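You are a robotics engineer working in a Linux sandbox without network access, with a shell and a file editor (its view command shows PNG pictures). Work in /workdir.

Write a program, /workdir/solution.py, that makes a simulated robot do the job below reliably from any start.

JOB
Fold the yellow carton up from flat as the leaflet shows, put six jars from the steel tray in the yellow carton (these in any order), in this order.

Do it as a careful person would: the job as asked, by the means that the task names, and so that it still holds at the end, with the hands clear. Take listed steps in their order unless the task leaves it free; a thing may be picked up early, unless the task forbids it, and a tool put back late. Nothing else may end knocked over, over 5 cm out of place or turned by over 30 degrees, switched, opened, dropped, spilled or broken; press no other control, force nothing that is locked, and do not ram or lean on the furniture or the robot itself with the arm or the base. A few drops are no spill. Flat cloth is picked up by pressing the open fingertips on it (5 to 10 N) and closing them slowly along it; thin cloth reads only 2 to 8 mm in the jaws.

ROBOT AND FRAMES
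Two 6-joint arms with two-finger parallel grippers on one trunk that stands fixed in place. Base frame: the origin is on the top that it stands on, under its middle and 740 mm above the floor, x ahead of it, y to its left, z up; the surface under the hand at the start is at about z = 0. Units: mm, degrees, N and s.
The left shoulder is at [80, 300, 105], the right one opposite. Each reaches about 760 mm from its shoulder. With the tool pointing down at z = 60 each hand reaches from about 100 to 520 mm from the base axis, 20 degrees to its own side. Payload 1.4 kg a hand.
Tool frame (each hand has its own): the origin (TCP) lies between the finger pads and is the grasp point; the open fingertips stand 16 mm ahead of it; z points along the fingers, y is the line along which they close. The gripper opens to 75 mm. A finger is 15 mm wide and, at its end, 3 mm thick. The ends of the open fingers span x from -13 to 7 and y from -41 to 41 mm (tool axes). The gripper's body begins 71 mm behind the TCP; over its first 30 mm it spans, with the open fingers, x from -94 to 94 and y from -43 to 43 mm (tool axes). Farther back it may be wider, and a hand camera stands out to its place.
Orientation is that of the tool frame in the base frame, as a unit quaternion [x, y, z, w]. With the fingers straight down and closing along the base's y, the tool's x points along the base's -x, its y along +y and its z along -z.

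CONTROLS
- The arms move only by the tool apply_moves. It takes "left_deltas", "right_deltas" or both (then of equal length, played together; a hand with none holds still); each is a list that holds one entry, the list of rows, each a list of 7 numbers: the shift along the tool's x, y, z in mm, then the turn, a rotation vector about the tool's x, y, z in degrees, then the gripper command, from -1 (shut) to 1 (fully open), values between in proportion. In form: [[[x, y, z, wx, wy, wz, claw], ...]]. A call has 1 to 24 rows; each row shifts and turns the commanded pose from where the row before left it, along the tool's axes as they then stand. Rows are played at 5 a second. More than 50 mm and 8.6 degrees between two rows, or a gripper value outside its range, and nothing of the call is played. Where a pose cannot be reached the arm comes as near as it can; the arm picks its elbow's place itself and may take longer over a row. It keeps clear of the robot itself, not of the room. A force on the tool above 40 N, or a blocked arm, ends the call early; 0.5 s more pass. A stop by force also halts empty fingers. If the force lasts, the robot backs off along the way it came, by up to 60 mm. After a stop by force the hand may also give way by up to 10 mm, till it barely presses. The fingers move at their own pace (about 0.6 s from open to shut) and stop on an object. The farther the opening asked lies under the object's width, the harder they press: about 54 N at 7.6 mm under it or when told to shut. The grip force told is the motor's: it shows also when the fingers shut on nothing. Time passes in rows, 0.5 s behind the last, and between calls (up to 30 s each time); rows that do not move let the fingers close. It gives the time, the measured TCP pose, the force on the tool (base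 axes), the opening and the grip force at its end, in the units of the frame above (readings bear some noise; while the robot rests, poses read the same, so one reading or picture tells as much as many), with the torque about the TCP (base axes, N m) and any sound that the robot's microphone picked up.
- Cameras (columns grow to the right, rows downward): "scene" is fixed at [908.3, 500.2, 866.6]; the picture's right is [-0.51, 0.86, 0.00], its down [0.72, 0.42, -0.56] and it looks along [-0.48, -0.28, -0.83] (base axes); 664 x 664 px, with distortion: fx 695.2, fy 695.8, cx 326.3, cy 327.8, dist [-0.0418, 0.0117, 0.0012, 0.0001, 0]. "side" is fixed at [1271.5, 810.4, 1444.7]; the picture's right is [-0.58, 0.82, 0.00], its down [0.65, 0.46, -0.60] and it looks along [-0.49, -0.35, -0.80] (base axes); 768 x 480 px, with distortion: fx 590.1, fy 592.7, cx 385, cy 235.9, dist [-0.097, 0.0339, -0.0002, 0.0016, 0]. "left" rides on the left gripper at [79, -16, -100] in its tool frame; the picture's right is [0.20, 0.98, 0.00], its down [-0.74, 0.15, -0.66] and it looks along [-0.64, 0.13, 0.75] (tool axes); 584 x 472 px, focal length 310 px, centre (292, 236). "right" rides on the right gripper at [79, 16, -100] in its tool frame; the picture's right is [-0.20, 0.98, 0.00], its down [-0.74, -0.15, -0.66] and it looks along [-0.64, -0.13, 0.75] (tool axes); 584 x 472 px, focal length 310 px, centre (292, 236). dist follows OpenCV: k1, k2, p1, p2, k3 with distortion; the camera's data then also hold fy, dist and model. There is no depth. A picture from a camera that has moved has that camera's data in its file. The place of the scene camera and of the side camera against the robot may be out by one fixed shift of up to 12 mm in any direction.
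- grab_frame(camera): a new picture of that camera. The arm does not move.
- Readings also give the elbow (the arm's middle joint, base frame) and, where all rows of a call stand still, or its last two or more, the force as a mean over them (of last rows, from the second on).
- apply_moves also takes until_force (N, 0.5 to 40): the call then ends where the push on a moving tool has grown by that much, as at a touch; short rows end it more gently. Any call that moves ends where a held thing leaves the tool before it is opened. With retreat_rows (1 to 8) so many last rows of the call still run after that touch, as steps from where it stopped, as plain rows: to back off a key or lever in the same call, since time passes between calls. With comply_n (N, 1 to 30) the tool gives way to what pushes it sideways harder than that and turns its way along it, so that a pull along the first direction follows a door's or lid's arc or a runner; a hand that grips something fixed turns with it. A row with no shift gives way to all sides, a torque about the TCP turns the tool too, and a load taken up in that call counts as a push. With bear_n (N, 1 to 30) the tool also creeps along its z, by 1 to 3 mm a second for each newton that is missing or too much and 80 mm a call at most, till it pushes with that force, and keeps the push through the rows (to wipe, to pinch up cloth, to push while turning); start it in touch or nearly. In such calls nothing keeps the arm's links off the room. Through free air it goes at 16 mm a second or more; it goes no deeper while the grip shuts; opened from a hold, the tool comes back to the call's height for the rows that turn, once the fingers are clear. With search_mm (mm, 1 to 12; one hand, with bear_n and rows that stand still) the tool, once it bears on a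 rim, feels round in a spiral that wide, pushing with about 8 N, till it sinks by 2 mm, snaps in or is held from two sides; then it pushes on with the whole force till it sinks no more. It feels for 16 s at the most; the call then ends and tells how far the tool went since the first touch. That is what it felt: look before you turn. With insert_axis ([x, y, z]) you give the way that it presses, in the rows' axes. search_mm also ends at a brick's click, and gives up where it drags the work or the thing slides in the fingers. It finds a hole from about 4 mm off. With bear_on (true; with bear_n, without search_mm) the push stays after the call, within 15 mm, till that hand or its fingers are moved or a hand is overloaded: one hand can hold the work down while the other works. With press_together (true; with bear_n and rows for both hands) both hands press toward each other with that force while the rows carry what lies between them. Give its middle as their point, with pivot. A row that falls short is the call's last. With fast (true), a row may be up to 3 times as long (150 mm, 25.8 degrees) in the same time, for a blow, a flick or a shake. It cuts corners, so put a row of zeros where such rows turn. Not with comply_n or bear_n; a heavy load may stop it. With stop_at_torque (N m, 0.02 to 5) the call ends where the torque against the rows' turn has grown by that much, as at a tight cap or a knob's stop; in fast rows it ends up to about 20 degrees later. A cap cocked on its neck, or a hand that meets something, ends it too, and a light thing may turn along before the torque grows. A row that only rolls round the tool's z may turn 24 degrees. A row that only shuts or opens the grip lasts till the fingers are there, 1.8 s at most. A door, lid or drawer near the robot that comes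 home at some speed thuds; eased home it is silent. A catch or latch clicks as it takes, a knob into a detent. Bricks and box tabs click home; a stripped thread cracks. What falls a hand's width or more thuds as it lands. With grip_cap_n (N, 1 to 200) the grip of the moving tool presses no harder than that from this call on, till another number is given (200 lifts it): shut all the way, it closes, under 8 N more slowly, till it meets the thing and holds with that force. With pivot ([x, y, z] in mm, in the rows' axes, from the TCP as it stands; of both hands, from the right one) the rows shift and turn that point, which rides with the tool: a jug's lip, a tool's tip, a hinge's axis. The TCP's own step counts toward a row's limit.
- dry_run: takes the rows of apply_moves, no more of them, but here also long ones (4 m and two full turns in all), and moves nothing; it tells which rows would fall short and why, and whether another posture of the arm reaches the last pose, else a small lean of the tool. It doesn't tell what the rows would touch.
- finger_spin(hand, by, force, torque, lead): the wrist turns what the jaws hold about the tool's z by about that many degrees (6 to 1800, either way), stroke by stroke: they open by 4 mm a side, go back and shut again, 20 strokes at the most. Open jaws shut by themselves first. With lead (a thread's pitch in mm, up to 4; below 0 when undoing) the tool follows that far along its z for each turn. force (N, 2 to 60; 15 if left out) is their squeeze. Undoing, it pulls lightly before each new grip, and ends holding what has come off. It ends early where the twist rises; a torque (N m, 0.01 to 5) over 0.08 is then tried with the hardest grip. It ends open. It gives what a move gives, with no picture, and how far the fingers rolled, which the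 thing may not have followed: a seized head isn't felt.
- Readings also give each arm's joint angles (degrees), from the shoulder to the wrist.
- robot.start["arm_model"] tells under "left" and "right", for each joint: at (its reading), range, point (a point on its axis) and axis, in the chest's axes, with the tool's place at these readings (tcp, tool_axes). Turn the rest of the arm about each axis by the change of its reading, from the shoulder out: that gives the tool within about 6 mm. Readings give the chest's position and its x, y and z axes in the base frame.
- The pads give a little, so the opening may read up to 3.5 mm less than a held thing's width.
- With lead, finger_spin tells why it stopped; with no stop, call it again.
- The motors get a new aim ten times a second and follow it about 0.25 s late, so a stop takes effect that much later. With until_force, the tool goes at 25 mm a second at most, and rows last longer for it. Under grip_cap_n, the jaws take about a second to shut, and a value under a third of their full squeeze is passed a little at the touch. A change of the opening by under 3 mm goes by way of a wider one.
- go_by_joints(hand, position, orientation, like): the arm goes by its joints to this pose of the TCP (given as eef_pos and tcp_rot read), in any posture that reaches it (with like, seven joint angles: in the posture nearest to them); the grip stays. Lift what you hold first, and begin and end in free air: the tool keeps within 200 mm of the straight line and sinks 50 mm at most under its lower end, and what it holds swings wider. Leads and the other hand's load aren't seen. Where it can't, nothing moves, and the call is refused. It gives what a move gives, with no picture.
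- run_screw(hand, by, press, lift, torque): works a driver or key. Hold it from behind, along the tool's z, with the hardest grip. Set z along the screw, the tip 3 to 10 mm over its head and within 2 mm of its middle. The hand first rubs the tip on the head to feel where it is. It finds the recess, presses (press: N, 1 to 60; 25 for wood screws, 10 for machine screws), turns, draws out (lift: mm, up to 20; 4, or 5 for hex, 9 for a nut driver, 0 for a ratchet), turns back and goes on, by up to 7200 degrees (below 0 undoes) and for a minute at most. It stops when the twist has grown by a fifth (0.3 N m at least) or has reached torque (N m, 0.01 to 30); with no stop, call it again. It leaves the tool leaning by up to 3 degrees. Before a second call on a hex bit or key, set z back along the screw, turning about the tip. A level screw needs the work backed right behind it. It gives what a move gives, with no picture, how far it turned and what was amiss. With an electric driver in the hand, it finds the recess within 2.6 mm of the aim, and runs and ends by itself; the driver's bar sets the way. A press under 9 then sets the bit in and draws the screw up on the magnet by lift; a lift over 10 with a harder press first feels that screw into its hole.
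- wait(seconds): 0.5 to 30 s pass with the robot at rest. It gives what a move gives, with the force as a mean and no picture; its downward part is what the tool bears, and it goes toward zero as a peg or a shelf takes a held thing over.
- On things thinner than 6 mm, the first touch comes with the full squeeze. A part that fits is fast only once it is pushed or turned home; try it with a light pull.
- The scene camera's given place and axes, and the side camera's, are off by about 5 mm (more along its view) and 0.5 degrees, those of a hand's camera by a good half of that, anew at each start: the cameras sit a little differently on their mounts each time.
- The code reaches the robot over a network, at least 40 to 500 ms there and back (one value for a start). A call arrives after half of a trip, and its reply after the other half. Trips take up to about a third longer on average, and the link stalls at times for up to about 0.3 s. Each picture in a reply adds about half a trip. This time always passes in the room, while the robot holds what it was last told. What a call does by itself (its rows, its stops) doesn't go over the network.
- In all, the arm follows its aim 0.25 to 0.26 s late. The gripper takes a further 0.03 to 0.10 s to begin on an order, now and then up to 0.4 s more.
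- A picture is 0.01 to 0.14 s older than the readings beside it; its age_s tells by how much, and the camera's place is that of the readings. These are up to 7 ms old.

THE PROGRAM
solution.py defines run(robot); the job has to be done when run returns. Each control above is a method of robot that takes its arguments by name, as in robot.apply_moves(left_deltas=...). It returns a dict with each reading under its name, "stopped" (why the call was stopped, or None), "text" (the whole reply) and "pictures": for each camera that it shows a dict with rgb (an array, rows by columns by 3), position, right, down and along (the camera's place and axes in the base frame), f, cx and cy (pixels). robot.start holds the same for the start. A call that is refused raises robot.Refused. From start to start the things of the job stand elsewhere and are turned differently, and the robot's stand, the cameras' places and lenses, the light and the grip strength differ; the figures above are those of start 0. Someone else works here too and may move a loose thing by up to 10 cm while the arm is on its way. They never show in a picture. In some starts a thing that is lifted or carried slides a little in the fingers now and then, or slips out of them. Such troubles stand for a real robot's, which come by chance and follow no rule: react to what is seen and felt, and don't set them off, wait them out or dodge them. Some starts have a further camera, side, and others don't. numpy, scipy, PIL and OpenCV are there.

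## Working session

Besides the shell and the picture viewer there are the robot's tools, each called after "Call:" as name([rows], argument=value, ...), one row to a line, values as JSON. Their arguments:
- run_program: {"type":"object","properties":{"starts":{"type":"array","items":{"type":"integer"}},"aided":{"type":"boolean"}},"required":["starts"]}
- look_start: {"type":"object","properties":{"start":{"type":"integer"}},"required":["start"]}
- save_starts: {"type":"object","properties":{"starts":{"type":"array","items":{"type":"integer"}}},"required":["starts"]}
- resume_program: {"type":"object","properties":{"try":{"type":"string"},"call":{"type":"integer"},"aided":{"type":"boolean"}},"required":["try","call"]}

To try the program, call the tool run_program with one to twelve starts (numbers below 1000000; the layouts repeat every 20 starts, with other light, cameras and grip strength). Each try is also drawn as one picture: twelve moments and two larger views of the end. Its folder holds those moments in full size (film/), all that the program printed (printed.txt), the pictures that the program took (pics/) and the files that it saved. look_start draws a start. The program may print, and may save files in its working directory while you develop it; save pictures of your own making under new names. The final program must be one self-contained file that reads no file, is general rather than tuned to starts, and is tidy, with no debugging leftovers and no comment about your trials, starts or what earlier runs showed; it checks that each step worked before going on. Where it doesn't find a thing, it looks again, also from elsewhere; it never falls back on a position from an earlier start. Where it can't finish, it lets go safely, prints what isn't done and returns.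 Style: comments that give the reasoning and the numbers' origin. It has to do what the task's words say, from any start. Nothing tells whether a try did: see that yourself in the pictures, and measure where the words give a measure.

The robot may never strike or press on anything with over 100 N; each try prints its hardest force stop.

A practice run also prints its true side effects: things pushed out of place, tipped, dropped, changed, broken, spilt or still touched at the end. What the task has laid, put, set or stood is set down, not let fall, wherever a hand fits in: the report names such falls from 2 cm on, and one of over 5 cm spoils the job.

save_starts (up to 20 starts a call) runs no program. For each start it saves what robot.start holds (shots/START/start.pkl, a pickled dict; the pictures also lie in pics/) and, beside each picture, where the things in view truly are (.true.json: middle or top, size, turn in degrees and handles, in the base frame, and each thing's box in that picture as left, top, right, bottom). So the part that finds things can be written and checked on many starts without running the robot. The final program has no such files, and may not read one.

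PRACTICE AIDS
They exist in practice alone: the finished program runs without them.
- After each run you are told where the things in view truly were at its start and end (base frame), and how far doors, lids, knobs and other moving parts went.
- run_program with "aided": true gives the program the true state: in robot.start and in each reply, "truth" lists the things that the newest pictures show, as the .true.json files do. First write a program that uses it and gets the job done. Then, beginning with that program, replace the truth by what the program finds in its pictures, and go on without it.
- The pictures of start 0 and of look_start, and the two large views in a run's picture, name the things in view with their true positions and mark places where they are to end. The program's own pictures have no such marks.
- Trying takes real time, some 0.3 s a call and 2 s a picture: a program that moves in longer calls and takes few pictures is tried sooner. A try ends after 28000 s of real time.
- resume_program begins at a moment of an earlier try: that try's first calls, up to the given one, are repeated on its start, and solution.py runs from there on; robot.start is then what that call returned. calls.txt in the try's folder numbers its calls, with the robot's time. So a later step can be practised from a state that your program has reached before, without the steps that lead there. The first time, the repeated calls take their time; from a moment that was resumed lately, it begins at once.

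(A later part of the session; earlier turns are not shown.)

```bash
cd /workdir && cat src/g_fold.py
```

```text
# ---------------------------------------------------------------- moves on the card
# All in the carton's frame. A style is (place along the crease, sign, pitch), as in Hinge.grip.
# A crease gives like a spring up to its greatest bend so far and keeps about 0.6 of what goes beyond 17 degrees.

SLOPE = 38  # the fingers' slope when they take a flat flap; the wrist allows little less
WALL_DEPTH, WALL_BEND = 24, 146  # bent further, the hand meets the floor
EAR_BEND = 160
END_LENGTH = OUTER + TOP + INNER
END_DEPTH, END_BEND = 68, 97  # the pinch spans the two upper creases, so that only the lowest gives; more wedges the walls apart
INNER_DEPTH, ROLL = 23, 152  # rolled further, the gripper's body meets the long walls
INNER_GRIP = INNER - INNER_DEPTH
WALL_STYLES = list(itertools.product((-90, -45, 0, 45, 90), SIDES, range(-30, 31, 10)))
LIFT_STYLES = list(itertools.product((0,), SIDES, (0,)))  # pitched, the gripper's body meets the edge of so deep a pinch
END_STYLES = list(itertools.product((0,), SIDES, range(-30, 31, 10)))
EAR_STYLES = list(itertools.product(SIDES, (-15, 0, 15)))


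def run_up(tips, inward, length=12):
    """A pushing fingertip's points, begun that far short of the edge, where it is set down."""
    return np.vstack([tips[0] - length * inward, tips[1:]])


def flap_lie(carton, crease):
    """How far a flap's free edge is from its crease, the slope of that line, and the flap's slope at the edge."""
    if crease[0] == "wall":
        return WALL, max(0, carton.folds[crease]), max(0, carton.folds[crease])
    slopes = np.maximum(0, np.cumsum([carton.folds[crease] for crease in end_creases(crease[1])]))
    out, up = [OUTER, TOP, INNER] @ cos(slopes), [OUTER, TOP, INNER] @ sin(slopes)
    return np.hypot(out, up), angle(up, out), slopes[-1]


def catch_slope(lie):
    return max(SLOPE, lie[1] + 8, lie[2])


def catch_ways(hinge, length, depth, lie, place, sign, pitch):
    """Takes a flap that overhangs the table: in from outside with one finger beneath it, then up and shut
    together, so that its edge stays where it first lay on that finger. A long flap leaves the open jaws
    little play, so they come in on a slant that keeps the upper finger off it till the last."""
    (chord, start, _), slope = lie, catch_slope(lie)
    out, up = hinge.flap(slope)
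    held = hinge.grip(slope, length - depth, place, sign, pitch)

    def lifted(deg, spare=0):
        edge = hinge.point + place * hinge.along + np.interp(deg, (start, slope), (chord, length)) * hinge.flap(deg)[0]
        gap = min(75, CARD + depth * sin(slope - deg) / cos(slope - deg) + spare)
        return at_tip(edge - depth * out - up * CARD / 2, held.R, gap, -sign)

    beyond, above = hinge.flap(start)
    under = lifted(start, 26).but(-9 * above)
    outside = under.but(beyond * (depth * cos(slope - start) + 12) + above * 0.3 * (depth - WALL_DEPTH))
    rising = [lifted(deg) for deg in np.linspace(start, slope - 8, 4)]
    return [outside, under, rising[0]] + rising + [held] * 2


def bend_ways(flap, start, end, radius, place, sign, pitch, step=8):
    """Swings a pinched panel. flap(deg) gives its crease and that crease's fold when the panel slopes by deg."""
    return [hinge.grip(fold, radius, place, sign, pitch).but(2 * Z) for hinge, fold in map(flap, span(start, end, step))]


def plain(hinge):
    return lambda deg: (hinge, deg)


def ear_job(hinge, start, end, step):
    """Swings an ear, pinched from above 55 mm from its crease and about 20 mm deep."""
    def job(sign, pitch):
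        ways = []
        for deg in np.r_[start, span(start, end, step)]:
            out, up = hinge.flap(deg)
            R = tool(out * sin(pitch) - hinge.along * cos(pitch), sign * up)
            ways.append(at_tip(hinge.point + 55 * out + 26 * hinge.along, R, 0))
        return ways
    return job


def end_hinge(hinge, outer, top):
    """The inner wall's crease, for these folds of the two creases below it."""
    return hinge.next(outer, OUTER).next(top, TOP)


def end_flap(carton, side):
    """How an end bends when its inner wall is turned. The loose carton takes up no sideways force,
    so all three creases carry the same moment, and each gives like a spring up to its former
    greatest bend. Beyond that it is the top crease that is to yield."""
    hinge = carton.hinge(("outer", side))
    rest = np.array([carton.folds[crease] for crease in end_creases(side)])
    worked = np.clip(np.maximum(rest, 0) / 0.6 + 13, rest + 1, np.maximum(92, rest + 1))
    folds = np.array([2 * rest - worked, worked, worked + [0, 100, 0]])

    def flap(deg):
        outer, top = (np.interp(deg, folds.sum(1), folds[:, k]) for k in (0, 1))
        return end_hinge(hinge, outer, top), deg - outer - top
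    return flap


def rolled_way(carton, side, sign, pitch):
    """The pinch on the inner wall at the end of the roll, with the outer wall upright."""
    return end_hinge(carton.hinge(("outer", side)), 91, ROLL - 104).grip(13, INNER_GRIP, 0, sign, pitch)


def roll_ways(carton, side, sign, pitch):
    """The waypoints that take an end's inner wall, and those that roll it over the carton."""
    hinge, flap = carton.hinge(("outer", side)), end_flap(carton, side)
    rest = min(ROLL, sum(carton.folds[crease] for crease in end_creases(side)))
    start = max(68, rest)  # the wrist may not reach a flatter pose, so the closing fingers lift the flap to this
    out, up = hinge.flap(start)

    def lifted(deg, spare=0):
        inner, fold = flap(deg)
        gap = CARD + INNER_DEPTH * sin(start - deg) / cos(start - deg)
        tip = inner.point + INNER * inner.flap(fold)[0] - INNER_DEPTH * out + up * (gap - CARD) / 2
        return at_tip(tip, hinge.grip(start, 0, 0, sign, pitch).R, gap, 0).but(gap=gap + spare)

    taken = [lifted(rest, 30)] * 2 + [lifted(rest, 10)] + [lifted(deg) for deg in np.linspace(rest, start, 3)]
    ways = [inner.grip(fold, INNER_GRIP, 0, sign, pitch) for inner, fold in map(flap, span(start, ROLL, 4.5))]
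    last = rolled_way(carton, side, sign, pitch)
    ways += [last.but(p - last.p) for p in np.linspace(ways[-1].p, last.p, int(norm(ways[-1].p - last.p) / 4) + 1)[1:]]
    # The two upper creases are about equally strong, but the tabs only reach their slots if the upper bend lies in
    # the top one. A push downward loads that one the more. It may begin once the pinch is inside the outer wall's
    # foot; a pull inward, against the table's friction, keeps that wall upright under it.
    rolled = []
    for way in ways:
        inside = (hinge.point - way.p - TIP * way.R[:, 2]) @ hinge.out
        down, inward, drag = (np.interp(inside, at, (0, most)) for at, most in (((-4, 14), 9), ((-21, 5), 3), ((-4, 30), 6)))
        rolled.append(way.but(-drag * hinge.out, force=-down * Z - inward * hinge.out))
    return taken + [lifted(start, -CARD)] * 2, rolled


def press_way(hinge, sign, pitch, roll, lean, gap, finger, down, inward, slide):
    """One fingertip (1: the one toward the carton's middle) bears on the inner wall, which is turned
    by roll against the upright outer wall. The fingers slope by lean."""
    top = np.clip(roll - 12, 0, 92)
    inner = end_hinge(hinge, 90, top)
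    out, up = inner.flap(roll - top)
    R = hinge.grip(lean, 0, 0, sign, pitch).R
    tip = inner.point + (INNER_GRIP + slide) * out - up * CARD / 2
    return at_tip(tip, R, gap, finger * sign, -down * Z - inward * hinge.out)


# The hand cannot follow the inner wall down into the carton, so it goes on by pressing. The upper finger
# presses the wall level, while the other opens wide enough to pass its edge. The fingers meet on it and the inner one takes over; the other opens out past the
# outer wall. The inner finger then sweeps the wall down and in, till the fingers stand astride both walls;
# it slides near to the wall's edge, or the tabs would jam on the floor.
# Rows: steps to it, share of the pitch, then the arguments of press_way from roll on.
PRESS = np.array([
    (0, 1, 62, ROLL, 3, -1, 7, 1, 0), (4, 1, 66, 146, 22, -1, 7, 1, 0), (8, 0.6, 78, 118, 46, -1, 7, 1, 0),
    (4, 0.3, 92, 106, 46, -1, 6.5, 0.5, 0), (7, 0.3, 94, 78, 46, -1, 6, 0.5, 0), (5, 0.3, 92, 78, 0, -1, 5.5, 0.5, 0),
    (5, 0.3, 90, 116, 0, 1, 4.5, 0.5, 3), (7, 0.3, 90, 116, 60, 1, 4.5, 0.5, 3), (3, 0.3, 104, 94, 60, 1, 5, 0.5, 3),
    (4, 0.3, 128, 92, 42, 1, 6, 0, 2), (3, 0.3, 145, 94, 35, 1, 7, 0, 9), (3, 0.3, 152, 96, 32, 1, 5, 0, 17),
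    (4, 0.3, 180, 88, 8, 1, 0, 0, 17)])


def press_ways(carton, side, sign, pitch):
    rows = np.vstack([np.linspace(a[1:], b[1:], int(b[0]) + 1)[1:] for a, b in zip(PRESS, PRESS[1:])])
    ways = [press_way(carton.hinge(("outer", side)), sign, pitch * share, *key) for share, *key in rows]
    for way, gap in zip(ways[1:], rows[:, 3]):
        way.gap = gap  # the fingers answer a row sooner than the arm
    return ways


def seat_way(carton, side, sign, pitch):
    """Fingers astride an end's two walls, their tips some 15 mm over the floor."""
    return press_way(carton.hinge(("outer", side)), sign, pitch * PRESS[-1, 1], 180, 90, 8, 1, 0, 0, 15).but(gap=0)


# ---------------------------------------------------------------- handling the carton

def strain(joints):
    """A cost for working near the joints' limits."""
    return np.where(joints < 1, np.inf, np.maximum(0, 9 - joints) ** 2 * 8)


class Work:
    """What the steps share. A rating gives, for places of the carton, a cost and the best style for a step."""

    def __init__(self, arm, eyes):
        self.arm, self.eyes, self.futile = arm, eyes, []

    @property
    def carton(self):
        return self.eyes.carton

    def table(self):
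        """For planning the carton's way, the tray and the jars on it count as one block."""
        table, tray = self.eyes.table(False), Block(self.eyes.tray, TRAY, 0, JAR_TOP)
        return Table(table.edge, [tray] + [b for b in table.blocks if tray.distance(np.r_[b.place[:2], 0]) > -20])

    def play(self, ways, **options):
        return self.arm.play(self.carton.ways(ways), **options)

    def holds(self):
        return 0.9 < self.arm.gap < 12  # pinched card reads about 2 mm, empty jaws 0

    def until(self, done, step, tries, failure):
        """Repeats a step till it is seen to have worked."""
        for _ in range(tries):
            if done():
                return
            try:
                step()
            except Trouble as trouble:
                failure = f"{failure.split(' (')[0]} ({trouble})"
                self.arm.withdraw()
                self.eyes.look(self.carton)
        if not done():
            raise Trouble(failure)

    def approach(self, way, back=45):
        """Over the walls to a spot behind the waypoint, a last look, then straight in."""
        arm = self.arm
        way, = self.carton.ways([way])
        behind = way.but(back=back)
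        above = arm.eased(behind.but(max(0, 62 - lowest(behind)) * Z))
        behind = arm.eased(behind)
        arm.play(arm.route(above, max(75, self.carton.rim()[:, 2].max() + 20)))
        self.eyes.confirm()
        return arm.glide(above, behind) * bool(above.p[2] > behind.p[2] + 5) + arm.glide(behind, way, 18) * bool(back)

    def let_go(self, gap=30, back=45):
        arm = self.arm
        here = arm.aim.but(gap=gap)
        arm.play([here, here] + arm.glide(here, arm.eased(here.but(back=back))), insist=True)

    def shove(self, landing, start, end, pose, down, drag, check):
        """Sets the shut fingertips down at landing and pushes from start to end. pose(tip) gives the waypoint."""
        arm, heading, inward = self.arm, unit(end - start), unit(start - landing)
        before = pose(landing)
        above = arm.eased(before.but((JAR_TOP + 10) * Z))
        arm.play(arm.route(above, 130))
        check()
        press = drag * heading - down * Z
        tips = np.linspace(start, end, int(norm(end - start) / 10) + 2) - 3 * inward
        ways = [pose(tip).but(force=press) for tip in tips]
        softly = (arm.glide(above, before.but(24 * Z)) + [before.but(z * Z) for z in (15, 9, 4, 0)] +
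                  [before.but(force=-force * Z) for force in range(1, 6)])  # till the joints' friction is overcome
        pushed = arm.play(softly + arm.line(before, ways[0], 6) + ways[1:])
        short = (ways[-1].p - arm.now.p) @ heading  # friction holds the soft arm back
        if pushed and 4 < short < 60:  # farther behind than that, the tip is caught
            arm.play(arm.line(ways[-1], pose(tips[-1] + min(short, 25) * heading).but(force=press), 6))
        here = arm.now.but(-3 * heading, gap=0)
        free = here.but(10 * Z - 2 * heading)
        arm.play([here, free] + arm.glide(free, arm.eased(free.but(JAR_TOP * Z))))

    def judge_push(self, track, tips, place):
        """A push that has hardly moved the thing is not tried again."""
        if apart(place, track[0], 100) < 0.3 * apart(track[-1], track[0], 100):
            self.futile.append(tips[0])

    def push(self, rate):
        """One straight push on the flat blank's edge, toward a place that rates well."""
        arm, carton, table = self.arm, self.carton, self.table()
        costs = np.minimum(rate(PLACES.reshape(-1, 3))[0], 1500).reshape(PLACES.shape[:3])
        if costs.min() == 1500:
            raise Trouble("there is no room to bring a wall to the table's edge")
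        # A push is only good to some millimetres and degrees, so a place counts together with its neighbours.
        costs = ndimage.gaussian_filter(costs, 0.7) + 8 * ndimage.distance_transform_edt(costs == 1500, (10, 10, 22))
        edge, rim = HALF_V + WALL, carton.rim()
        spots = [([u, -v * edge, 0], v * Y) for v in SIDES for u in (-110, -70, -35, 0, 35, 70, 110)]
        spots += [([u * 180, -v * (edge - 6), 0], v * Y) for u in SIDES for v in SIDES]
        spots += [([u * (HALF_U + END_LENGTH), v, 0], -u * X) for u in SIDES for v in (-75, 0, 75)]

        def stances(tips, inward):
            """Of the ways in which the hand can stand, the one that goes farthest; and its room at each tip."""
            options = []
            for lean, roll in itertools.product((0.3, 0.55), (90, -90, 0, 180)):
                R = tool(-Z - lean * inward, rot(Z, roll) @ inward)
                p, axes = tips - TIP * R[:, 2], np.tile(R, (len(tips), 1, 1))
                options.append((R, np.minimum(3 * ease(arm, p, axes)[1], table.hand_room(p, axes))))
                if options[-1][1].min() > 12:
                    break
            return max(options, key=lambda option: (np.append(option[1] < 6, True).argmax(), option[1].min()))

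        def blocked(track, tips, inward):
            room = table.room(rim, track)
            tips = run_up(tips, inward)
            return ((room < min(4, room[0] - 3)) | (stances(tips, inward)[1] < 6) | (table.clearance(tips) < 6) |
                    (tips[:, 1] > table.edge - 15) | (track[:, 1] > max(table.edge - 50, track[0, 1])))

        def cost(places):
            cells = (np.concatenate([places[..., :2], wrap(places[..., 2:])], -1) - PLACES[0, 0, 0]) / (10, 10, 7.5)
< truncated lines 282-295 >
...ve(carton.place, spots, 135, blocked, to_come, self.futile)
        if rate(carton.place[None])[0][0] < to_come(track[-1:])[0]:
            return  # no push would leave it better placed
        path = run_up(tips, inward)
        R = stances(path, inward)[0]
        # The tip bears lightly on the table, so that it cannot ride up on the card.
        self.shove(path[0], tips[0], tips[-1], lambda tip: at_tip(tip, R, 0), 2, 2.5, self.eyes.confirm)
        self.eyes.look(carton.moved(track[-1]))
        self.judge_push(track, tips, self.carton.place)

    def carry(self, rate):
        """Slides the carton, held by a standing wall, along the first leg of the way to a place that rates well."""
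        arm, carton = self.arm, self.carton
        for spots in ((0,), (-85, 85)):  # at a wall's middle if it can be
            grips = [carton.hinge(("wall", side)).grip(carton.folds["wall", side], WALL - 26, spot, sign, 0)
                     for side in SIDES if carton.folds["wall", side] > 50 for sign in SIDES for spot in spots]
            legs = plan_carry(arm, self.table(), carton, grips, lambda places: rate(places)[0])
            if legs:
                break
        else:
            raise Trouble("there is no room to turn the carton")
        grip, places = legs[0]
        places = np.vstack([carton.place, places[1:-1], places[-1]])
        places[:, 2] = np.degrees(np.unwrap(np.radians(places[:, 2])))
        places[1:-1] = (places[:-2] + places[1:-1] + places[2:]) / 3
        arm.play(self.approach(grip.but(gap=44), 35) + carton.ways([grip] * 3))
        if self.holds():
            ways = [carton.moved(place).ways([grip.but(3 * Z)])[0] for place in places]
            arm.play(ways)
            here = arm.now
            carton = carton.moved(places[np.argmin([norm(w.p - here.p) + norm(rotvec(w.R.T @ here.R)) for w in ways])])
        self.let_go()
        self.eyes.look(carton)

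    def bring(self, rate):
        """Moves the carton till it lies where the next step can be done; gives that step's style."""
        for attempt in range(7):
            cost, style = rate(self.carton.place[None])
            if cost[0] < 350 + 150 * attempt:
                return style[0]
            standing = any(self.carton.folds["wall", side] > 50 for side in SIDES)
            (self.carry if standing else self.push)(rate)
        raise Trouble("the carton could not be brought into place")


class Folder(Work):
    """The leaflet's steps."""

    def __init__(self, arm, eyes):
        super().__init__(arm, eyes)
        self.clicked = set()

    def fold(self):
        def each(things, done, step, failure):
            left = list(things)
            while left:
                thing = left.pop(self.handiest(left))
                self.until(lambda: done(thing), lambda: step(thing), 7, failure)

        def over(deg):
            return lambda crease: self.carton.folds[crease] > deg

        walls, ears, ends = ([crease for crease in CREASES if crease[0] == name] for name in ("wall", "ear", "outer"))
        each(walls, over(68), self.raise_wall, "a long wall is not up")
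        each(ears, over(62), self.fold_ear, "an ear is not folded in")
        each(ends, over(38), self.lift_end, "an outer end wall is not up")
        each([("inner", side) for side in SIDES], self.locked, self.lock_end, "an end is not locked")

    def handiest(self, creases):
        """Which of these creases to work next: one that is in reach, else the one that faces the table's edge."""
        def effort(crease):
            cost = self.rating(crease)(self.carton.place[None])[0][0]
            return min(cost, 600) - 100 * (rot(Z, self.carton.place[2]) @ self.carton.hinge(
                ("outer", crease[1]) if crease[0] == "inner" else crease).out)[1]
        return np.argmin([effort(crease) for crease in creases])

    def rating(self, crease):
        return {"wall": self.wall_rating, "ear": self.ear_rating, "outer": self.lift_rating,
                "inner": self.lock_rating}[crease[0]](crease)

    def edge_rating(self, crease, length, depth, bend, styles, overhang, slack, swept):
        """For taking a flap where it overhangs the table's edge; a finger cannot get under it on the table."""
        arm, table, hinge = self.arm, self.table(), self.carton.hinge(crease)
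        lie = flap_lie(self.carton, crease)

        def job(*style):
            return (catch_ways(hinge, length, depth, lie, *style)[:2] +
                    bend_ways(plain(hinge), lie[1], bend, length - depth, *style, 37))

        def rate(places):
            cost, chosen = np.full(len(places), np.inf), np.zeros(len(places), int)
            facing = (rot(Z, places[:, 2]) @ hinge.out)[:, 1]
            for place in sorted({style[0] for style in styles}):
                tip = placed([hinge.point + place * hinge.along + length * hinge.out], places)[:, 0]
                over = tip[:, 1] - table.edge - 12 * np.sqrt(1 - np.minimum(facing ** 2, 1)) - overhang * facing
                near = np.flatnonzero((facing > 0.5) & (over > -6) & (over < slack))
                room = table.room(swept, places[near])
                near, room = near[room > -12], room[room > -12]  # at worst, an ear is bent aside a little
                some = np.flatnonzero(np.array(styles)[:, 0] == place)
                best, joints = best_style(arm, table, job, [styles[i] for i in some], places[near])
                price = (strain(joints) + np.maximum(0, 20 - room) ** 2 + abs(np.array(styles)[some[best]]) @ [0.5, 0, 4] +
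                         np.maximum(0, 270 - places[near, 0]) ** 2 / 3 +  # nearer, the ears swing against the arm's foot
                         (over[near] - 8) ** 2 * np.where(over[near] < 8, 1, (20 / slack) ** 2))
                better = price < cost[near]
                cost[near[better]], chosen[near[better]] = price[better], some[best[better]]
            return cost, chosen
        return rate

    def bend(self, crease, styles, length, depth, bend, hold, rest):
        """Takes a flap at the table's edge, bends it past where it is to stay, and leads it back.
        Gives the fold that it should be left with."""
        style = styles[self.bring(self.rating(crease))]
        arm, hinge, lie = self.arm, self.carton.hinge(crease), flap_lie(self.carton, crease)
        ways, slope = catch_ways(hinge, length, depth, lie, *style), catch_slope(lie)
        there = arm.play(self.approach(ways[0], 0) + self.carton.ways(arm.line(ways[0], ways[1], 12) + ways[2:]), insist=True)
        if not (there and self.holds() and (crease[0] == "wall" or self.deep_enough(crease, slope)) and
                self.play(bend_ways(plain(hinge), slope, bend, length - depth, *style))):
            return self.carton.folds[crease]
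        arm.wait(hold)  # a crease that is held gives in further
        self.play(bend_ways(plain(hinge), bend, rest + 6, length - depth, *style))
        return rest

    # ------------------------------------------------------------ leaflet 2: the long walls

    def wall_rating(self, wall):
        swept = np.vstack([self.carton.moved(folds={wall: deg}).rim() for deg in (15, 90, WALL_BEND)])
        return self.edge_rating(wall, WALL, WALL_DEPTH, WALL_BEND, WALL_STYLES, 34, 60, np.unique(swept, axis=0))

    def raise_wall(self, wall):
        rest = self.bend(wall, WALL_STYLES, WALL, WALL_DEPTH, WALL_BEND, 6, 81)
        self.let_go()
        self.eyes.look(self.carton.moved(folds={wall: rest}), [wall])

    # ------------------------------------------------------------ leaflet 3: the ears

    def ear_rating(self, ear):
        """A place is the better, the more of the other unfolded ears are in reach there too."""
        arm, carton, table = self.arm, self.carton, self.table()

        def rate(places):
            def reached(ear):
                job = ear_job(carton.hinge(ear), carton.folds[ear], EAR_BEND, 40)
                return best_style(arm, table, lambda *style: [job(*style)[0].but(back=20)] + job(*style), EAR_STYLES, places)
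            chosen, joints = reached(ear)
            cost = strain(joints + 2)
            if len(places) > 1:
                for other in CREASES:
                    if other[0] == "ear" and other != ear and carton.folds[other] < 62:
                        cost += np.minimum(strain(reached(other)[1] + 2), 500)
            return cost, chosen
        return rate

    def fold_ear(self, ear):
        style = EAR_STYLES[self.bring(self.rating(ear))]
        arm, hinge, rest = self.arm, self.carton.hinge(ear), self.carton.folds[ear]
        ways = ear_job(hinge, rest, EAR_BEND, 8)(*style)
        arm.play(self.approach(ways[0].but(gap=44), 35) + self.carton.ways([ways[0]] * 3))
        if self.holds() and self.play(ways[1:]):
            arm.wait(1)
            self.play(ear_job(hinge, EAR_BEND, 94, 8)(*style)[1:])
            rest = 82
        self.let_go(24)
        self.eyes.look(self.carton.moved(folds={ear: rest}), [ear])

    # ------------------------------------------------------------ leaflet 4: the outer end walls

    def lift_rating(self, outer):
        swept = np.vstack([self.carton.moved(folds={outer: deg}).rim() for deg in (15, 60)])
        return self.edge_rating(outer, END_LENGTH, END_DEPTH, END_BEND, LIFT_STYLES, 80, 100, np.unique(swept, axis=0))

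    def deep_enough(self, outer, slope):
        """Whether the pinch reaches past the top crease; by as much as the carton was pushed away, it does not."""
        pinched = self.carton.moved(folds=zip(end_creases(outer[1]), (slope, 0, 0)))
        seen, share = self.eyes.match(pinched)
        tip = [self.carton.hinge(outer).point, np.zeros(3)]
        (crease, middle), (moved, _) = pinched.world(tip), seen.world(tip)
        return share < 0.6 or (crease - moved) @ unit(crease - middle) < 12

    def lift_end(self, outer):
        rest = self.bend(outer, LIFT_STYLES, END_LENGTH, END_DEPTH, END_BEND, 4, 52)
        self.let_go(30, 85)
        self.eyes.look(self.carton.moved(folds={outer: rest}), end_creases(outer[1]))

    # ------------------------------------------------------------ leaflet 5: the inner walls

    def tucked(self, side):
        return sum(self.carton.folds[crease] for crease in end_creases(side)) > 225

    def locked(self, inner):
        return inner in self.clicked and self.tucked(inner[1])

    def lock_rating(self, inner):
        """The end must lie on the table, or the carton tips when it is pressed. It must face the table's edge:
        any other way, the forearm comes too near to the leaflet or to the arm's own foot."""
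        arm, carton, table, side = self.arm, self.carton, self.table(), inner[1]
        tucked, drifted = self.tucked(side), carton.rim() - 15 * side * X  # the hand drags the carton a little

        def job(_, sign, pitch):
            if tucked:
                return [seat_way(carton, side, sign, pitch).but(back=back) for back in (0, 40)]
            taken, rolled = roll_ways(carton, side, sign, pitch)
            return [taken[0].but(back=25)] + rolled[::-5][::-1] + press_ways(carton, side, sign, pitch)[::-6][::-1]

        def rate(places):
            cost, chosen = np.full(len(places), np.inf), np.zeros(len(places), int)
            inside = table.edge - placed([[side * HALF_U, v, 0] for v in (-40, 40)], places)[..., 1].max(1)
            askew = abs(wrap(places[:, 2] - 90 * side))
            near = np.flatnonzero((inside > 0) & (askew < 35))
            chosen[near], joints = best_style(arm, table, job, END_STYLES, places[near])
            cost[near] = (strain(joints) + 6 * abs(np.array(END_STYLES)[chosen[near], -1]) + askew[near] ** 2 / 2 +
                          np.maximum(0, 14 - inside[near]) ** 2 + np.clip(12 - table.room(drifted, places[near]), 0, 15) ** 2)
            return cost, chosen
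        return rate

    def roll_end(self, side, style):
        """Rolls the inner wall over, and presses it down till the fingers stand astride both walls."""
        arm = self.arm
        taken, rolled = roll_ways(self.carton, side, *style)
        there = arm.play(self.approach(taken[0], 30) + self.carton.ways(taken[1:]), insist=True)
        if not (there and self.holds() and self.play(rolled, insist=True) and self.holds()):
            return False
        # The carton has slid along with the hand.
        planned, = self.carton.ways([rolled_way(self.carton, side, *style)])
        self.eyes.carton = self.carton.moved(self.carton.place + (arm.now.p - planned.p) * [1, 1, 0])
        ways = press_ways(self.carton, side, *style)
        # The pauses between calls fall where one finger rests on the level wall.
        if not all(self.play(part, insist=True) for part in (ways[:16], ways[16:33])) or self.holds():
            return False  # if the fingers did not meet, the wall has got between them
        return all(self.play(part, insist=True) for part in (ways[33:43], ways[43:]))

    def seat_end(self, seat):
        """Squeezed hard, the two walls stand askew and the tabs stay over their slots. Held lightly and pushed
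        down, the fingers slide on the outer wall and draw the inner one home. True if both walls were held."""
        arm, clicks = self.arm, self.arm.clicks
        for squeeze in (10, 17):
            self.play([seat.but(force=-Z)] * 3, insist=True, grip_cap_n=200)
            if not (6 < arm.gap < 11 and arm.now.p[2] < seat.p[2] + 9):
                return False
            self.play([seat] * 3, insist=True, grip_cap_n=squeeze)
            for force in np.linspace(8, 15 + 1.1 * squeeze, 4):  # the fingers slide at about 1.5 times the squeeze
                if arm.clicks == clicks:
                    self.play([seat.but(force=-force * Z)] * 2, insist=True)
            if arm.clicks > clicks:
                break
            loose = arm.now.but(gap=13)
            arm.play([loose] * 2 + self.carton.ways([seat.but(gap=13)] * 2), insist=True, grip_cap_n=200)
        return True

    def lock_end(self, inner):
        arm, side = self.arm, inner[1]
        if self.carton.folds["outer", side] < 33:  # a failed roll has drawn the outer wall down again
            return self.lift_end(("outer", side))
        _, *style = END_STYLES[self.bring(self.rating(inner))]
        clicks, seat = arm.clicks, seat_way(self.carton, side, *style)
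        astride = arm.play(self.approach(seat.but(gap=50), 55)) if self.tucked(side) else self.roll_end(side, style)
        held = astride and self.seat_end(seat)
        if arm.clicks > clicks:
            self.clicked.add(inner)
        arm.play([arm.now] * 2 + [arm.now.but(gap=60)] * 2, insist=True, grip_cap_n=200)
        self.let_go(60, 60)
        done = held and inner in self.clicked
        guess = self.carton.moved(folds=zip(end_creases(side), END_STATES[-1 if done else -4]))
        self.eyes.look(guess, end_creases(side), [] if done else [self.eyes.peer(guess, side)])
```

```bash
cd /workdir && cat src/f_eyes.py src/i_main.py
```

```text
# ---------------------------------------------------------------- what is known of the scene

# Postures (joint angles) from which the hand camera sees the blank, the table's edge and the leaflet.
# They differ widely in every joint, so that each joint's zero error shows.
SURVEY = np.array([[-18, 17, 100, 82, 41, 48], [-27, 5, 96, 79, 48, 103], [-25, -5, 80, 80, 50, 90],
                   [-12, -36, 124, 82, 53, 79], [10, -40, 110, 84, 90, 0], [40, 1, 106, 82, 105, -9]], float)
ASIDE = np.array([[-60, -36, 124, 82, 90, 0], [10, -40, 110, 84, 90, 0]], float)  # out of the scene camera's way
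END = ("outer", "top", "inner")
# What an end may look like: flat, lifted, sprung back from a roll, half rolled, tucked in.
END_STATES = [(0, 0, 0), (25, 0, 0), (50, 0, 0), (70, 0, 0), (0, 35, 0), (25, 25, 0), (45, 12, 12), (46, 30, 8),
              (40, 15, 40), (48, 50, 10), (50, 52, 30), (52, 42, 62), (75, 70, 50), (90, 80, 100)]


def fold_options(creases):
    """The other ways in which these creases may have been left."""
    if creases[0][0] == "outer":
        return [dict(zip(creases, state)) for state in END_STATES]
    return [{creases[0]: deg} for deg in range(-50 if creases[0][0] == "ear" else 0, 111, 10)]


def end_creases(side):
    return [(name, side) for name in END]


def fallen_block(lie):
    return Block(lie[:3], (50 * cos(lie[3]) + JAR_RADIUS * abs(sin(lie[3])), JAR_RADIUS), 0, 2 * jar_pose(lie)[0][2])


class Eyes:
    """Keeps track of the carton, the jars, the tray, the leaflet and the table's edge."""

    def __init__(self, arm):
        self.arm = arm
        self.errors = {"left": np.zeros(6), "scene": np.zeros(6)}
        self.jars, self.fallen, self.leaflet, self.edge = np.zeros((0, 2)), [], None, np.inf

    def snap(self, camera="scene"):
        picture = self.arm.robot.grab_frame(camera=camera)["pictures"][camera]
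        return View(picture, self.arm.q).mount(self.arm, self.errors[camera]).drop_floor(self.edge)

    def masked(self, view):
        return view.hide(self.arm, self.jars, self.leaflet)

    def go(self, joints):
        way = self.arm.pose(joints).but(gap=75)
        self.arm.play(self.arm.route(way, 130) + [way])

    def find_blank(self, view):
        self.jars = find_lids(view, JAR_TOP)
        blank = coarse_place(self.masked(view), Carton(320, 200, 0), 160, 84)
        return fit_carton([view], coarse_place(view, blank, 40, 6))[0]

    def touch(self, blank):
        """The joints' readings with the shut fingertips resting on the blank."""
        arm = self.arm
        down = at_tip(blank.world([0, 0, CARD]), tool(-Z, Y), 0)
        down = arm.eased(down)
        up = arm.eased(down.but(35 * Z))
        arm.play(arm.route(up, 40) + arm.line(up, down.but(force=-8 * Z), 12) + [down.but(force=-8 * Z)])
        for deeper in (8, 16):
            if arm.now.p[2] < arm.aim.p[2] + 7:  # nothing holds the hand back yet
                arm.play([down.but(-deeper * Z, force=-8 * Z)] * 2)
        joints = arm.q
        arm.play([up])
        return joints

    def survey(self):
        """Finds everything, and the errors of the arm and the cameras."""
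        arm = self.arm
        for needed in (0.72, 0.72, 0.6, 0.5):  # less of the outline is confirmed if somebody moves the blank meanwhile
            views = [self.snap()]
            touches = [self.touch(self.find_blank(views[0]))]
            for k, joints in enumerate(SURVEY):
                self.go(joints)
                views.append(self.masked(self.snap("left")))
                if k in (3, 5):
                    views.append(self.snap())
                    blank = self.find_blank(views[-1])
            self.carton, self.errors["left"], self.errors["scene"], share = calibrate(arm, views, touches, blank)
            if share > needed:
                break
            arm.zero, arm.shift, self.errors = np.zeros(6), np.zeros(3), dict.fromkeys(self.errors, np.zeros(6))
        else:
            raise Trouble("the flat carton was not found")
        self.edge, self.leaflet = find_table_edge(views), find_leaflet(views)
        self.look(self.carton)
        if not len(self.jars):
            raise Trouble("the jars were not found")
        self.tray = find_tray(self.view, np.median(self.jars, 0), np.arange(0, 180, 3), 100, self.jars)

    def table(self, tray=True, but=None):
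        """The things to keep clear of, without the jar that stands at `but`."""
        blocks = [POLE, Block(self.leaflet, (220, 96), lean=0.5, height=270)] + [Block(self.tray, TRAY, 0, RIM)] * tray
        jars = [Block([*jar, 0], rounding=JAR_RADIUS, height=JAR_TOP) for jar in self.jars] + [*map(fallen_block, self.fallen)]
        return Table(self.edge, blocks + [jar for jar in jars if but is None or norm(jar.place[:2] - but) > 20])

    def match(self, guess, creases=(), more=()):
        """The carton in a new picture (and any more), and the share of its outline that the picture confirms."""
        view = self.view = self.snap()
        self.jars = find_lids(view, JAR_TOP)
        carton, views = coarse_place(self.masked(view), guess, 130, 36), [view, *more]
        if creases:
            carton = likeliest(views, carton, fold_options(creases), 45 * (len(creases) > 1))
        loose = {crease: 4 for crease, deg in carton.folds.items() if abs(deg) > 5}
        return fit_carton(views, carton, {**loose, **dict.fromkeys(creases, 10)})

    def peer(self, carton, side):
        """A picture of an end from over the carton's floor; the scene camera may see that end edge-on."""
        arm = self.arm
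        way = arm.eased(carton.ways([Way([side * 80, 0, 165], tool(0.2 * side * X - Z, side * Y), 75)])[0])
        arm.play(arm.route(way, 135) + [way])
        view = self.masked(self.snap("left"))
        self.go(ASIDE[0])
        return view

    def sees_lid(self, jar):
        """Whether the hand's camera shows a standing jar there. It goes by the lid's side; the glossy top mirrors the hand."""
        view, heights = self.snap("left"), np.arange(JAR_TOP + 10, JAR_TOP - 40, -2.)
        facing = rot(Z, angle(*(view.place[:2] - jar)[::-1]) + np.arange(-55, 56, 10)) @ X
        side = np.r_[jar, 0] + JAR_RADIUS * facing + heights[:, None, None] * Z
        red = np.nan_to_num(view.sample(view.lid, view.pixels(side))).mean(1)
        # Far out the arm sags more than it reads, so the lid's lower rim seems some 6 mm higher.
        return red.max() > 0.55 and abs(crossing(red[None], heights)[0] - (JAR_TOP - LID_HEIGHT + 6)) < 11

    def peek(self, spot):
        """A picture of that spot from over the jars, in the part of the hand camera's view that the fingers leave free."""
        arm, out = self.arm, unit(np.r_[spot, 0] - BASE)
        lean = np.interp(radius(spot), (300, 650), (8, 35))
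        R = tool(out * sin(lean) - Z * cos(lean), np.cross(Z, out))
        sight = R @ unit([-0.3, 0.06, 1.05])
        way = arm.eased(Way(np.r_[spot, 30] - R @ CAMERA + sight * (160 + (R @ CAMERA)[2]) / sight[2], R, 75))
        if self.table().hand_room(way.p, way.R) > 15:
            arm.play(arm.route(way, 130) + [way] * 2)
        return self.snap("left")

    def search(self):
        """Looks the table over with the hand's camera too. The scene camera alone may miss a jar,
        or take the lid of a fallen one for that of a standing one farther off."""
        ends = self.carton.place[:2], self.tray[:2]
        views = [self.snap()] + [self.peek(BASE[:2] + far * unit(np.average(ends, 0, (1 - share, share)) - BASE[:2]))
                                 for far, share in zip((640, 530, 420, 310, 210), (1, 1, 0.5, 0, 0))]
        lids = find_lids(views[0], JAR_TOP)
        lies = sort_out([view.hide(self.arm, (), self.leaflet) for view in views], self.carton, lids,
                        Table(self.edge, self.table().blocks[:2] + [TURRET]))
        self.jars, self.fallen = lies[lies[:, 3] == 90, :2], lies[lies[:, 3] != 90]

    def look(self, guess, creases=(), more=()):
        """Finds the carton again after a step that should have left it as guessed, but may have left these
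        creases otherwise. Where the picture does not bear that out, the arm steps aside for another."""
        seen = [self.match(guess, creases, more)]
        for joints in ASIDE:
            if seen[-1][1] < 0.75:
                self.go(joints)
                seen.append(self.match(guess, creases, more))
        self.carton, share = max(seen, key=lambda result: result[1])
        if share < 0.5:
            raise Trouble("the carton is not to be made out")

    def in_place(self):
        """Whether the carton still lies where it was seen."""
        carton, share = self.match(self.carton)
        moved = share > 0.6 and apart(carton.place, self.carton.place, 130) > 9
        if moved:
            self.carton = carton
        return not moved

    def confirm(self):
        if not self.in_place():
            raise Trouble("the carton has been moved")

def run(robot):
    arm = Arm(robot)
    eyes = Eyes(arm)
    stage = "The carton is not folded and the jars are not in it"
    try:
        eyes.survey()
        Folder(arm, eyes).fold()
        stage = "The carton is folded, but the job is not finished"
        Packer(arm, eyes).pack()
    except (Trouble, robot.Refused) as trouble:
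        print(f"{stage}: {trouble}.")
        arm.withdraw()
```

```bash
cd /workdir && cat src/b_arm.py src/c_box.py
```

```text
# ---------------------------------------------------------------- the arm

class Way:
    """A waypoint: TCP place and axes, opening, and the force to press with at the fingertips."""

    def __init__(self, p, R, gap=None, force=None):
        self.p, self.R, self.gap, self.force = np.array(p, float), R, gap, force

    def but(self, shift=(0, 0, 0), back=0, gap=None, force=None):
        return Way(self.p + shift - back * self.R[:, 2], self.R, self.gap if gap is None else gap, force)


def at_tip(tip, R, gap, side=0, force=None):
    """The waypoint that puts one fingertip (side: its sign on the tool's y; 0: their middle) there."""
    return Way(tip - R @ [0, side * gap / 2, TIP], R, gap, force)


class Arm:
    """The left arm, moved in true coordinates: its readings corrected by the joints' zero errors."""

    def __init__(self, robot):
        self.robot = robot
        self.zero, self.shift, self.clicks = np.zeros(6), np.zeros(3), 0
        self.read(robot.start)
        self.aim_q, self.aim_gap = self.q, 75

    def read(self, reply):
        self.reply = reply
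        self.q = inverse(np.array(reply["left_eef_pos"], float), Rotation.from_quat(reply["left_tcp_rot"]).as_matrix())
        self.gap = reply["left_finger_gap"]
        self.force = np.array(reply["left_contact_force"], float)
        self.clicks += reply.get("text", "").count("click")

    def pose(self, q):
        p, R = forward(q + self.zero)
        return Way(p + self.shift, R)

    @property
    def now(self):
        return self.pose(self.q)

    @property
    def aim(self):
        return self.pose(self.aim_q)

    def joints(self, p, R):
        return inverse(p - self.shift, R) - self.zero

    def eased(self, way):
        """The wrist cannot point down high up or far out: lean the fingers outward till it can.
        Failing that, the nearest pose that the joints allow."""
        out = unit((way.p - BASE) * [1, 1, 0])
        leans = rot(np.cross(out, Z), np.arange(0, 70, 2)) @ way.R
        for pull in (0, 25, 50, 100):
            q = self.joints(way.p - pull * out, leans)
            k = np.minimum(margin(q), 1.5).argmax()
            if margin(q[k]) > -30:
                break
        else:
            raise Trouble("a pose is out of the arm's reach")
        return self.pose(np.clip(q[k], Q_MIN + 1, Q_MAX - 1)).but(gap=way.gap)

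    def feasible(self, way):
        return way if margin(self.joints(way.p, way.R)) > 0 else self.eased(way)

    def play(self, ways, insist=False, **options):
        """Goes through the waypoints, joint by joint between them. False if the robot stopped early.
        With insist it goes on where it only stopped because card slid in the jaws."""
        rows, q0, gap = [], self.aim_q, self.aim_gap
        for index, way in enumerate(ways):
            q = self.joints(way.p, way.R)
            if margin(q) < -3:
                raise Trouble("a pose is out of the arm's reach")
            if way.force is not None:
                q = q + give(q + self.zero, way.force, way.p + TIP * way.R[:, 2] - self.shift)
            q = np.clip(q, Q_MIN + 0.4, Q_MAX - 0.4)
            gap = gap if way.gap is None else float(np.clip(way.gap, 0, 75))
            for n in itertools.count(1):
                qs = np.linspace(q0, q, n + 1)
                poses = [forward(x) for x in qs]
                steps = [np.r_[Ra.T @ (pb - pa), rotvec(Ra.T @ Rb)] for (pa, Ra), (pb, Rb) in zip(poses, poses[1:])]
                if all(norm(s[:3]) < 45 and norm(s[3:]) < 8.55 for s in steps):  # a row's limits
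                    break
            rows += [([*map(float, s), gap / 37.5 - 1], x, gap, index) for s, x in zip(steps, qs[1:])]
            q0 = q
        for i in range(0, len(rows), 24):
            part = rows[i:i + 24]
            _, self.aim_q, self.aim_gap, _ = part[-1]
            self.read(self.robot.apply_moves(left_deltas=[[row[0] for row in part]], **options))
            text = self.reply["text"]
            if self.reply["stopped"] or "out of reach" in text:
                row = re.search(r"in row (\d+)", text)
                _, _, self.aim_gap, index = part[min(int(row[1]), len(part)) - 1 if row else -1]
                self.aim_q = self.q  # the robot has dropped the rest of the command
                return insist and "left the tool" in text and self.play(ways[index:], True, **options)
        return True

    def line(self, a, b, step=25, turn=8):
        """Waypoints along the straight line from a to b."""
        w = rotvec(a.R.T @ b.R)
        n = int(max(1, np.ceil(norm(b.p - a.p) / step), np.ceil(norm(w) / turn)))
        return [Way(a.p + (b.p - a.p) * k / n, a.R @ from_rotvec(w * k / n), b.gap, b.force) for k in range(1, n + 1)]

    def glide(self, a, b, step=25):
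        """As line, for free air, where a waypoint may be eased."""
        return [self.feasible(way) for way in self.line(a, b, step)]

    def route(self, goal, clear):
        """Waypoints to the goal, joint by joint, with the whole hand at least `clear` high on the way."""
        start = self.aim
        qs = np.linspace(self.aim_q, self.joints(goal.p, goal.R), 40)
        if np.isnan(qs).any():
            raise Trouble("a pose is out of the arm's reach")
        ways, last, gap = [], start, None
        for q in qs[1:-1]:
            way = self.pose(q)
            free = min(norm((way.p - start.p)[:2]), norm((way.p - goal.p)[:2]))
            free += 0.5 * min(norm(rotvec(start.R.T @ way.R)), norm(rotvec(goal.R.T @ way.R)))
            low = min(lowest(start), lowest(goal))
            way.p[2] += max(0, min(clear, low + 2 * free) - lowest(way))
            if lowest(way) > clear - 15 or len(ways) > 20:
                gap = goal.gap  # not before the fingers are out from among things
            ways.append(self.eased(way.but(gap=gap)))
        kept = []
        for way, ahead in zip(ways, ways[1:] + [goal]):
            if norm(ahead.p - last.p) > 44 or norm(rotvec(last.R.T @ ahead.R)) > 8.4:
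                kept.append(way)
                last = way
        return kept + [goal]

    def withdraw(self):
        """Opens the fingers and draws them back and up, out of whatever they were at."""
        here = self.now.but(gap=min(75, self.gap + 30))
        back = self.eased(here.but(back=50 * (lowest(here) < 110)))
        up = self.eased(back.but(max(0, 110 - lowest(back)) * Z))
        self.play([here, here] + self.glide(here, back) + self.glide(back, up), insist=True, grip_cap_n=200)

    def wait(self, seconds):
        self.read(self.robot.wait(seconds=seconds))


# The corners of the open fingertips and of the gripper's body, in tool axes, as the task gives them.
HAND = np.array([[x, y, TIP] for x in (-13, 7) for y in (-41, 41)] +
                [[x, y, -71] for x in (-94, 94) for y in (-43, 43)], float)


def lowest(way):
    return way.p[2] + (HAND @ way.R[2]).min()


# ---------------------------------------------------------------- the carton
# Its frame: origin under the floor's middle, u along the long side, v across, z up.
# The blank's measures (mm) are read off pictures of it lying flat.

CARD = 3
HALF_U, HALF_V = 130.5, 91.5  # the floor, to its creases
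WALL, EAR_ROOT, EAR = 52.9, 127.3, 87.3  # a long wall's height and half length; an ear's length
OUTER, TOP, INNER = 53.5, 7, 50.6  # an end: outer wall, the strip on top, inner wall without its tabs
SIDES = (1, -1)
# Each panel's outline: along its crease, and away from it.
OUTLINES = {
    "wall": [(-EAR_ROOT, 0), (EAR_ROOT, 0), (EAR_ROOT, WALL), (-EAR_ROOT, WALL)],
    "ear": [(2.9, 0), (50.5, 0), (46.5, 63), (35.5, EAR), (2.9, EAR)],
    "outer": [(-92.7, 0), (92.7, 0), (92.7, OUTER), (-92.7, OUTER)],
    "top": [(-90, 0), (90, 0), (90, TOP), (-90, TOP)],
    "inner": [(-89, 0), (89, 0), (86.5, INNER), (-86.5, INNER)],
}
TAB = [(32, INNER), (65, INNER), (65, INNER + 3), (32, INNER + 3)]
CREASES = ([("wall", v) for v in SIDES] + [("ear", u, v) for u in SIDES for v in SIDES] +
           [(name, u) for u in SIDES for name in ("outer", "top", "inner")])


class Hinge:
    """A crease in the carton's frame: a point on it, its direction, and the way the unfolded flap
    points (out) and folds to (up)."""

    def __init__(self, point, along, out, up):
        self.point, self.along, self.out, self.up = np.array(point, float), along, out, up

    def flap(self, deg):
        """The flap's direction and its inner face's normal when folded by deg."""
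        return self.out * cos(deg) + self.up * sin(deg), self.up * cos(deg) - self.out * sin(deg)

    def next(self, deg, length):
        """The parallel crease at the far side of the flap."""
        out, up = self.flap(deg)
        return Hinge(self.point + length * out, self.along, out, up)

    def grip(self, deg, radius, place, sign, pitch, gap=0):
        """Fingers astride the flap, their tips `radius` from the crease and `place` along it.
        They may lean along the crease by pitch; sign tells which finger is inside."""
        out, up = self.flap(deg)
        R = tool(self.along * sin(pitch) - out * cos(pitch), sign * up)
        return at_tip(self.point + place * self.along + radius * out, R, gap)


class Carton:
    """Where the carton lies and how far each crease is folded."""

    def __init__(self, x, y, yaw, folds=None):
        self.place = np.array([x, y, yaw], float)
        self.folds = dict(folds or dict.fromkeys(CREASES, 0.))

    def moved(self, place=None, folds=()):
        return Carton(*(self.place if place is None else place), {**self.folds, **dict(folds)})

    def world(self, points):
        return np.asarray(points, float) @ rot(Z, self.place[2]).T + [*self.place[:2], 0]

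    def ways(self, ways):
        """Waypoints in the carton's frame, turned into the base frame."""
        R = rot(Z, self.place[2])
        return [Way(self.world(w.p), R @ w.R, w.gap, None if w.force is None else R @ w.force) for w in ways]

    def hinge(self, crease):
        name, side = crease[:2]
        if name == "wall":
            return Hinge([0, side * HALF_V, CARD / 2], X, side * Y, Z)
        if name == "ear":
            wall = ("wall", crease[2])
            hinge = self.hinge(wall)
            out, up = hinge.flap(self.folds[wall])
            return Hinge(hinge.point + side * EAR_ROOT * X, out, side * X, up)
        if name == "outer":
            return Hinge([side * HALF_U, 0, CARD / 2], Y, side * X, Z)
        below, length = (("outer", side), OUTER) if name == "top" else (("top", side), TOP)
        return self.hinge(below).next(self.folds[below], length)

    def panels(self):
        """Each panel's corners, in the middle of the card, and its inner face's normal."""
        floor = [[u * HALF_U, v * HALF_V, CARD / 2] for u, v in ((1, 1), (-1, 1), (-1, -1), (1, -1))]
        panels = {("floor",): (np.array(floor), Z)}
        for crease in CREASES:
            hinge = self.hinge(crease)
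            out, up = hinge.flap(self.folds[crease])
            panels[crease] = hinge.point + np.array(OUTLINES[crease[0]]) @ [hinge.along, out], up
            for v in SIDES * (crease[0] == "inner"):
                panels["tab", crease[1], v] = hinge.point + np.array(TAB) @ [v * hinge.along, out], up
        return panels

    def rim(self):
        """Points along the edges of the flaps, which hem in the floor, at most 45 mm apart."""
        points = np.vstack([np.linspace(a, b, int(norm(b - a) / 45) + 2)[1:]
                            for name, (corners, _) in self.panels().items() if name[0] not in ("floor", "top", "tab")
                            for a, b in zip(corners, np.roll(corners, 1, 0))])
        return points[np.sort(np.unique(np.round(points / [14, 14, 30]), axis=0, return_index=True)[1])]

    def walls(self):
        """The finished carton's four walls."""
        return ([Block([*self.world([0, v * HALF_V, 0])[:2], self.place[2]], (HALF_U, 0), 3, 57) for v in SIDES] +
                [Block([*self.world([u * (HALF_U - 3), 0, 0])[:2], self.place[2]], (0, HALF_V), 6, 57) for u in SIDES])
```

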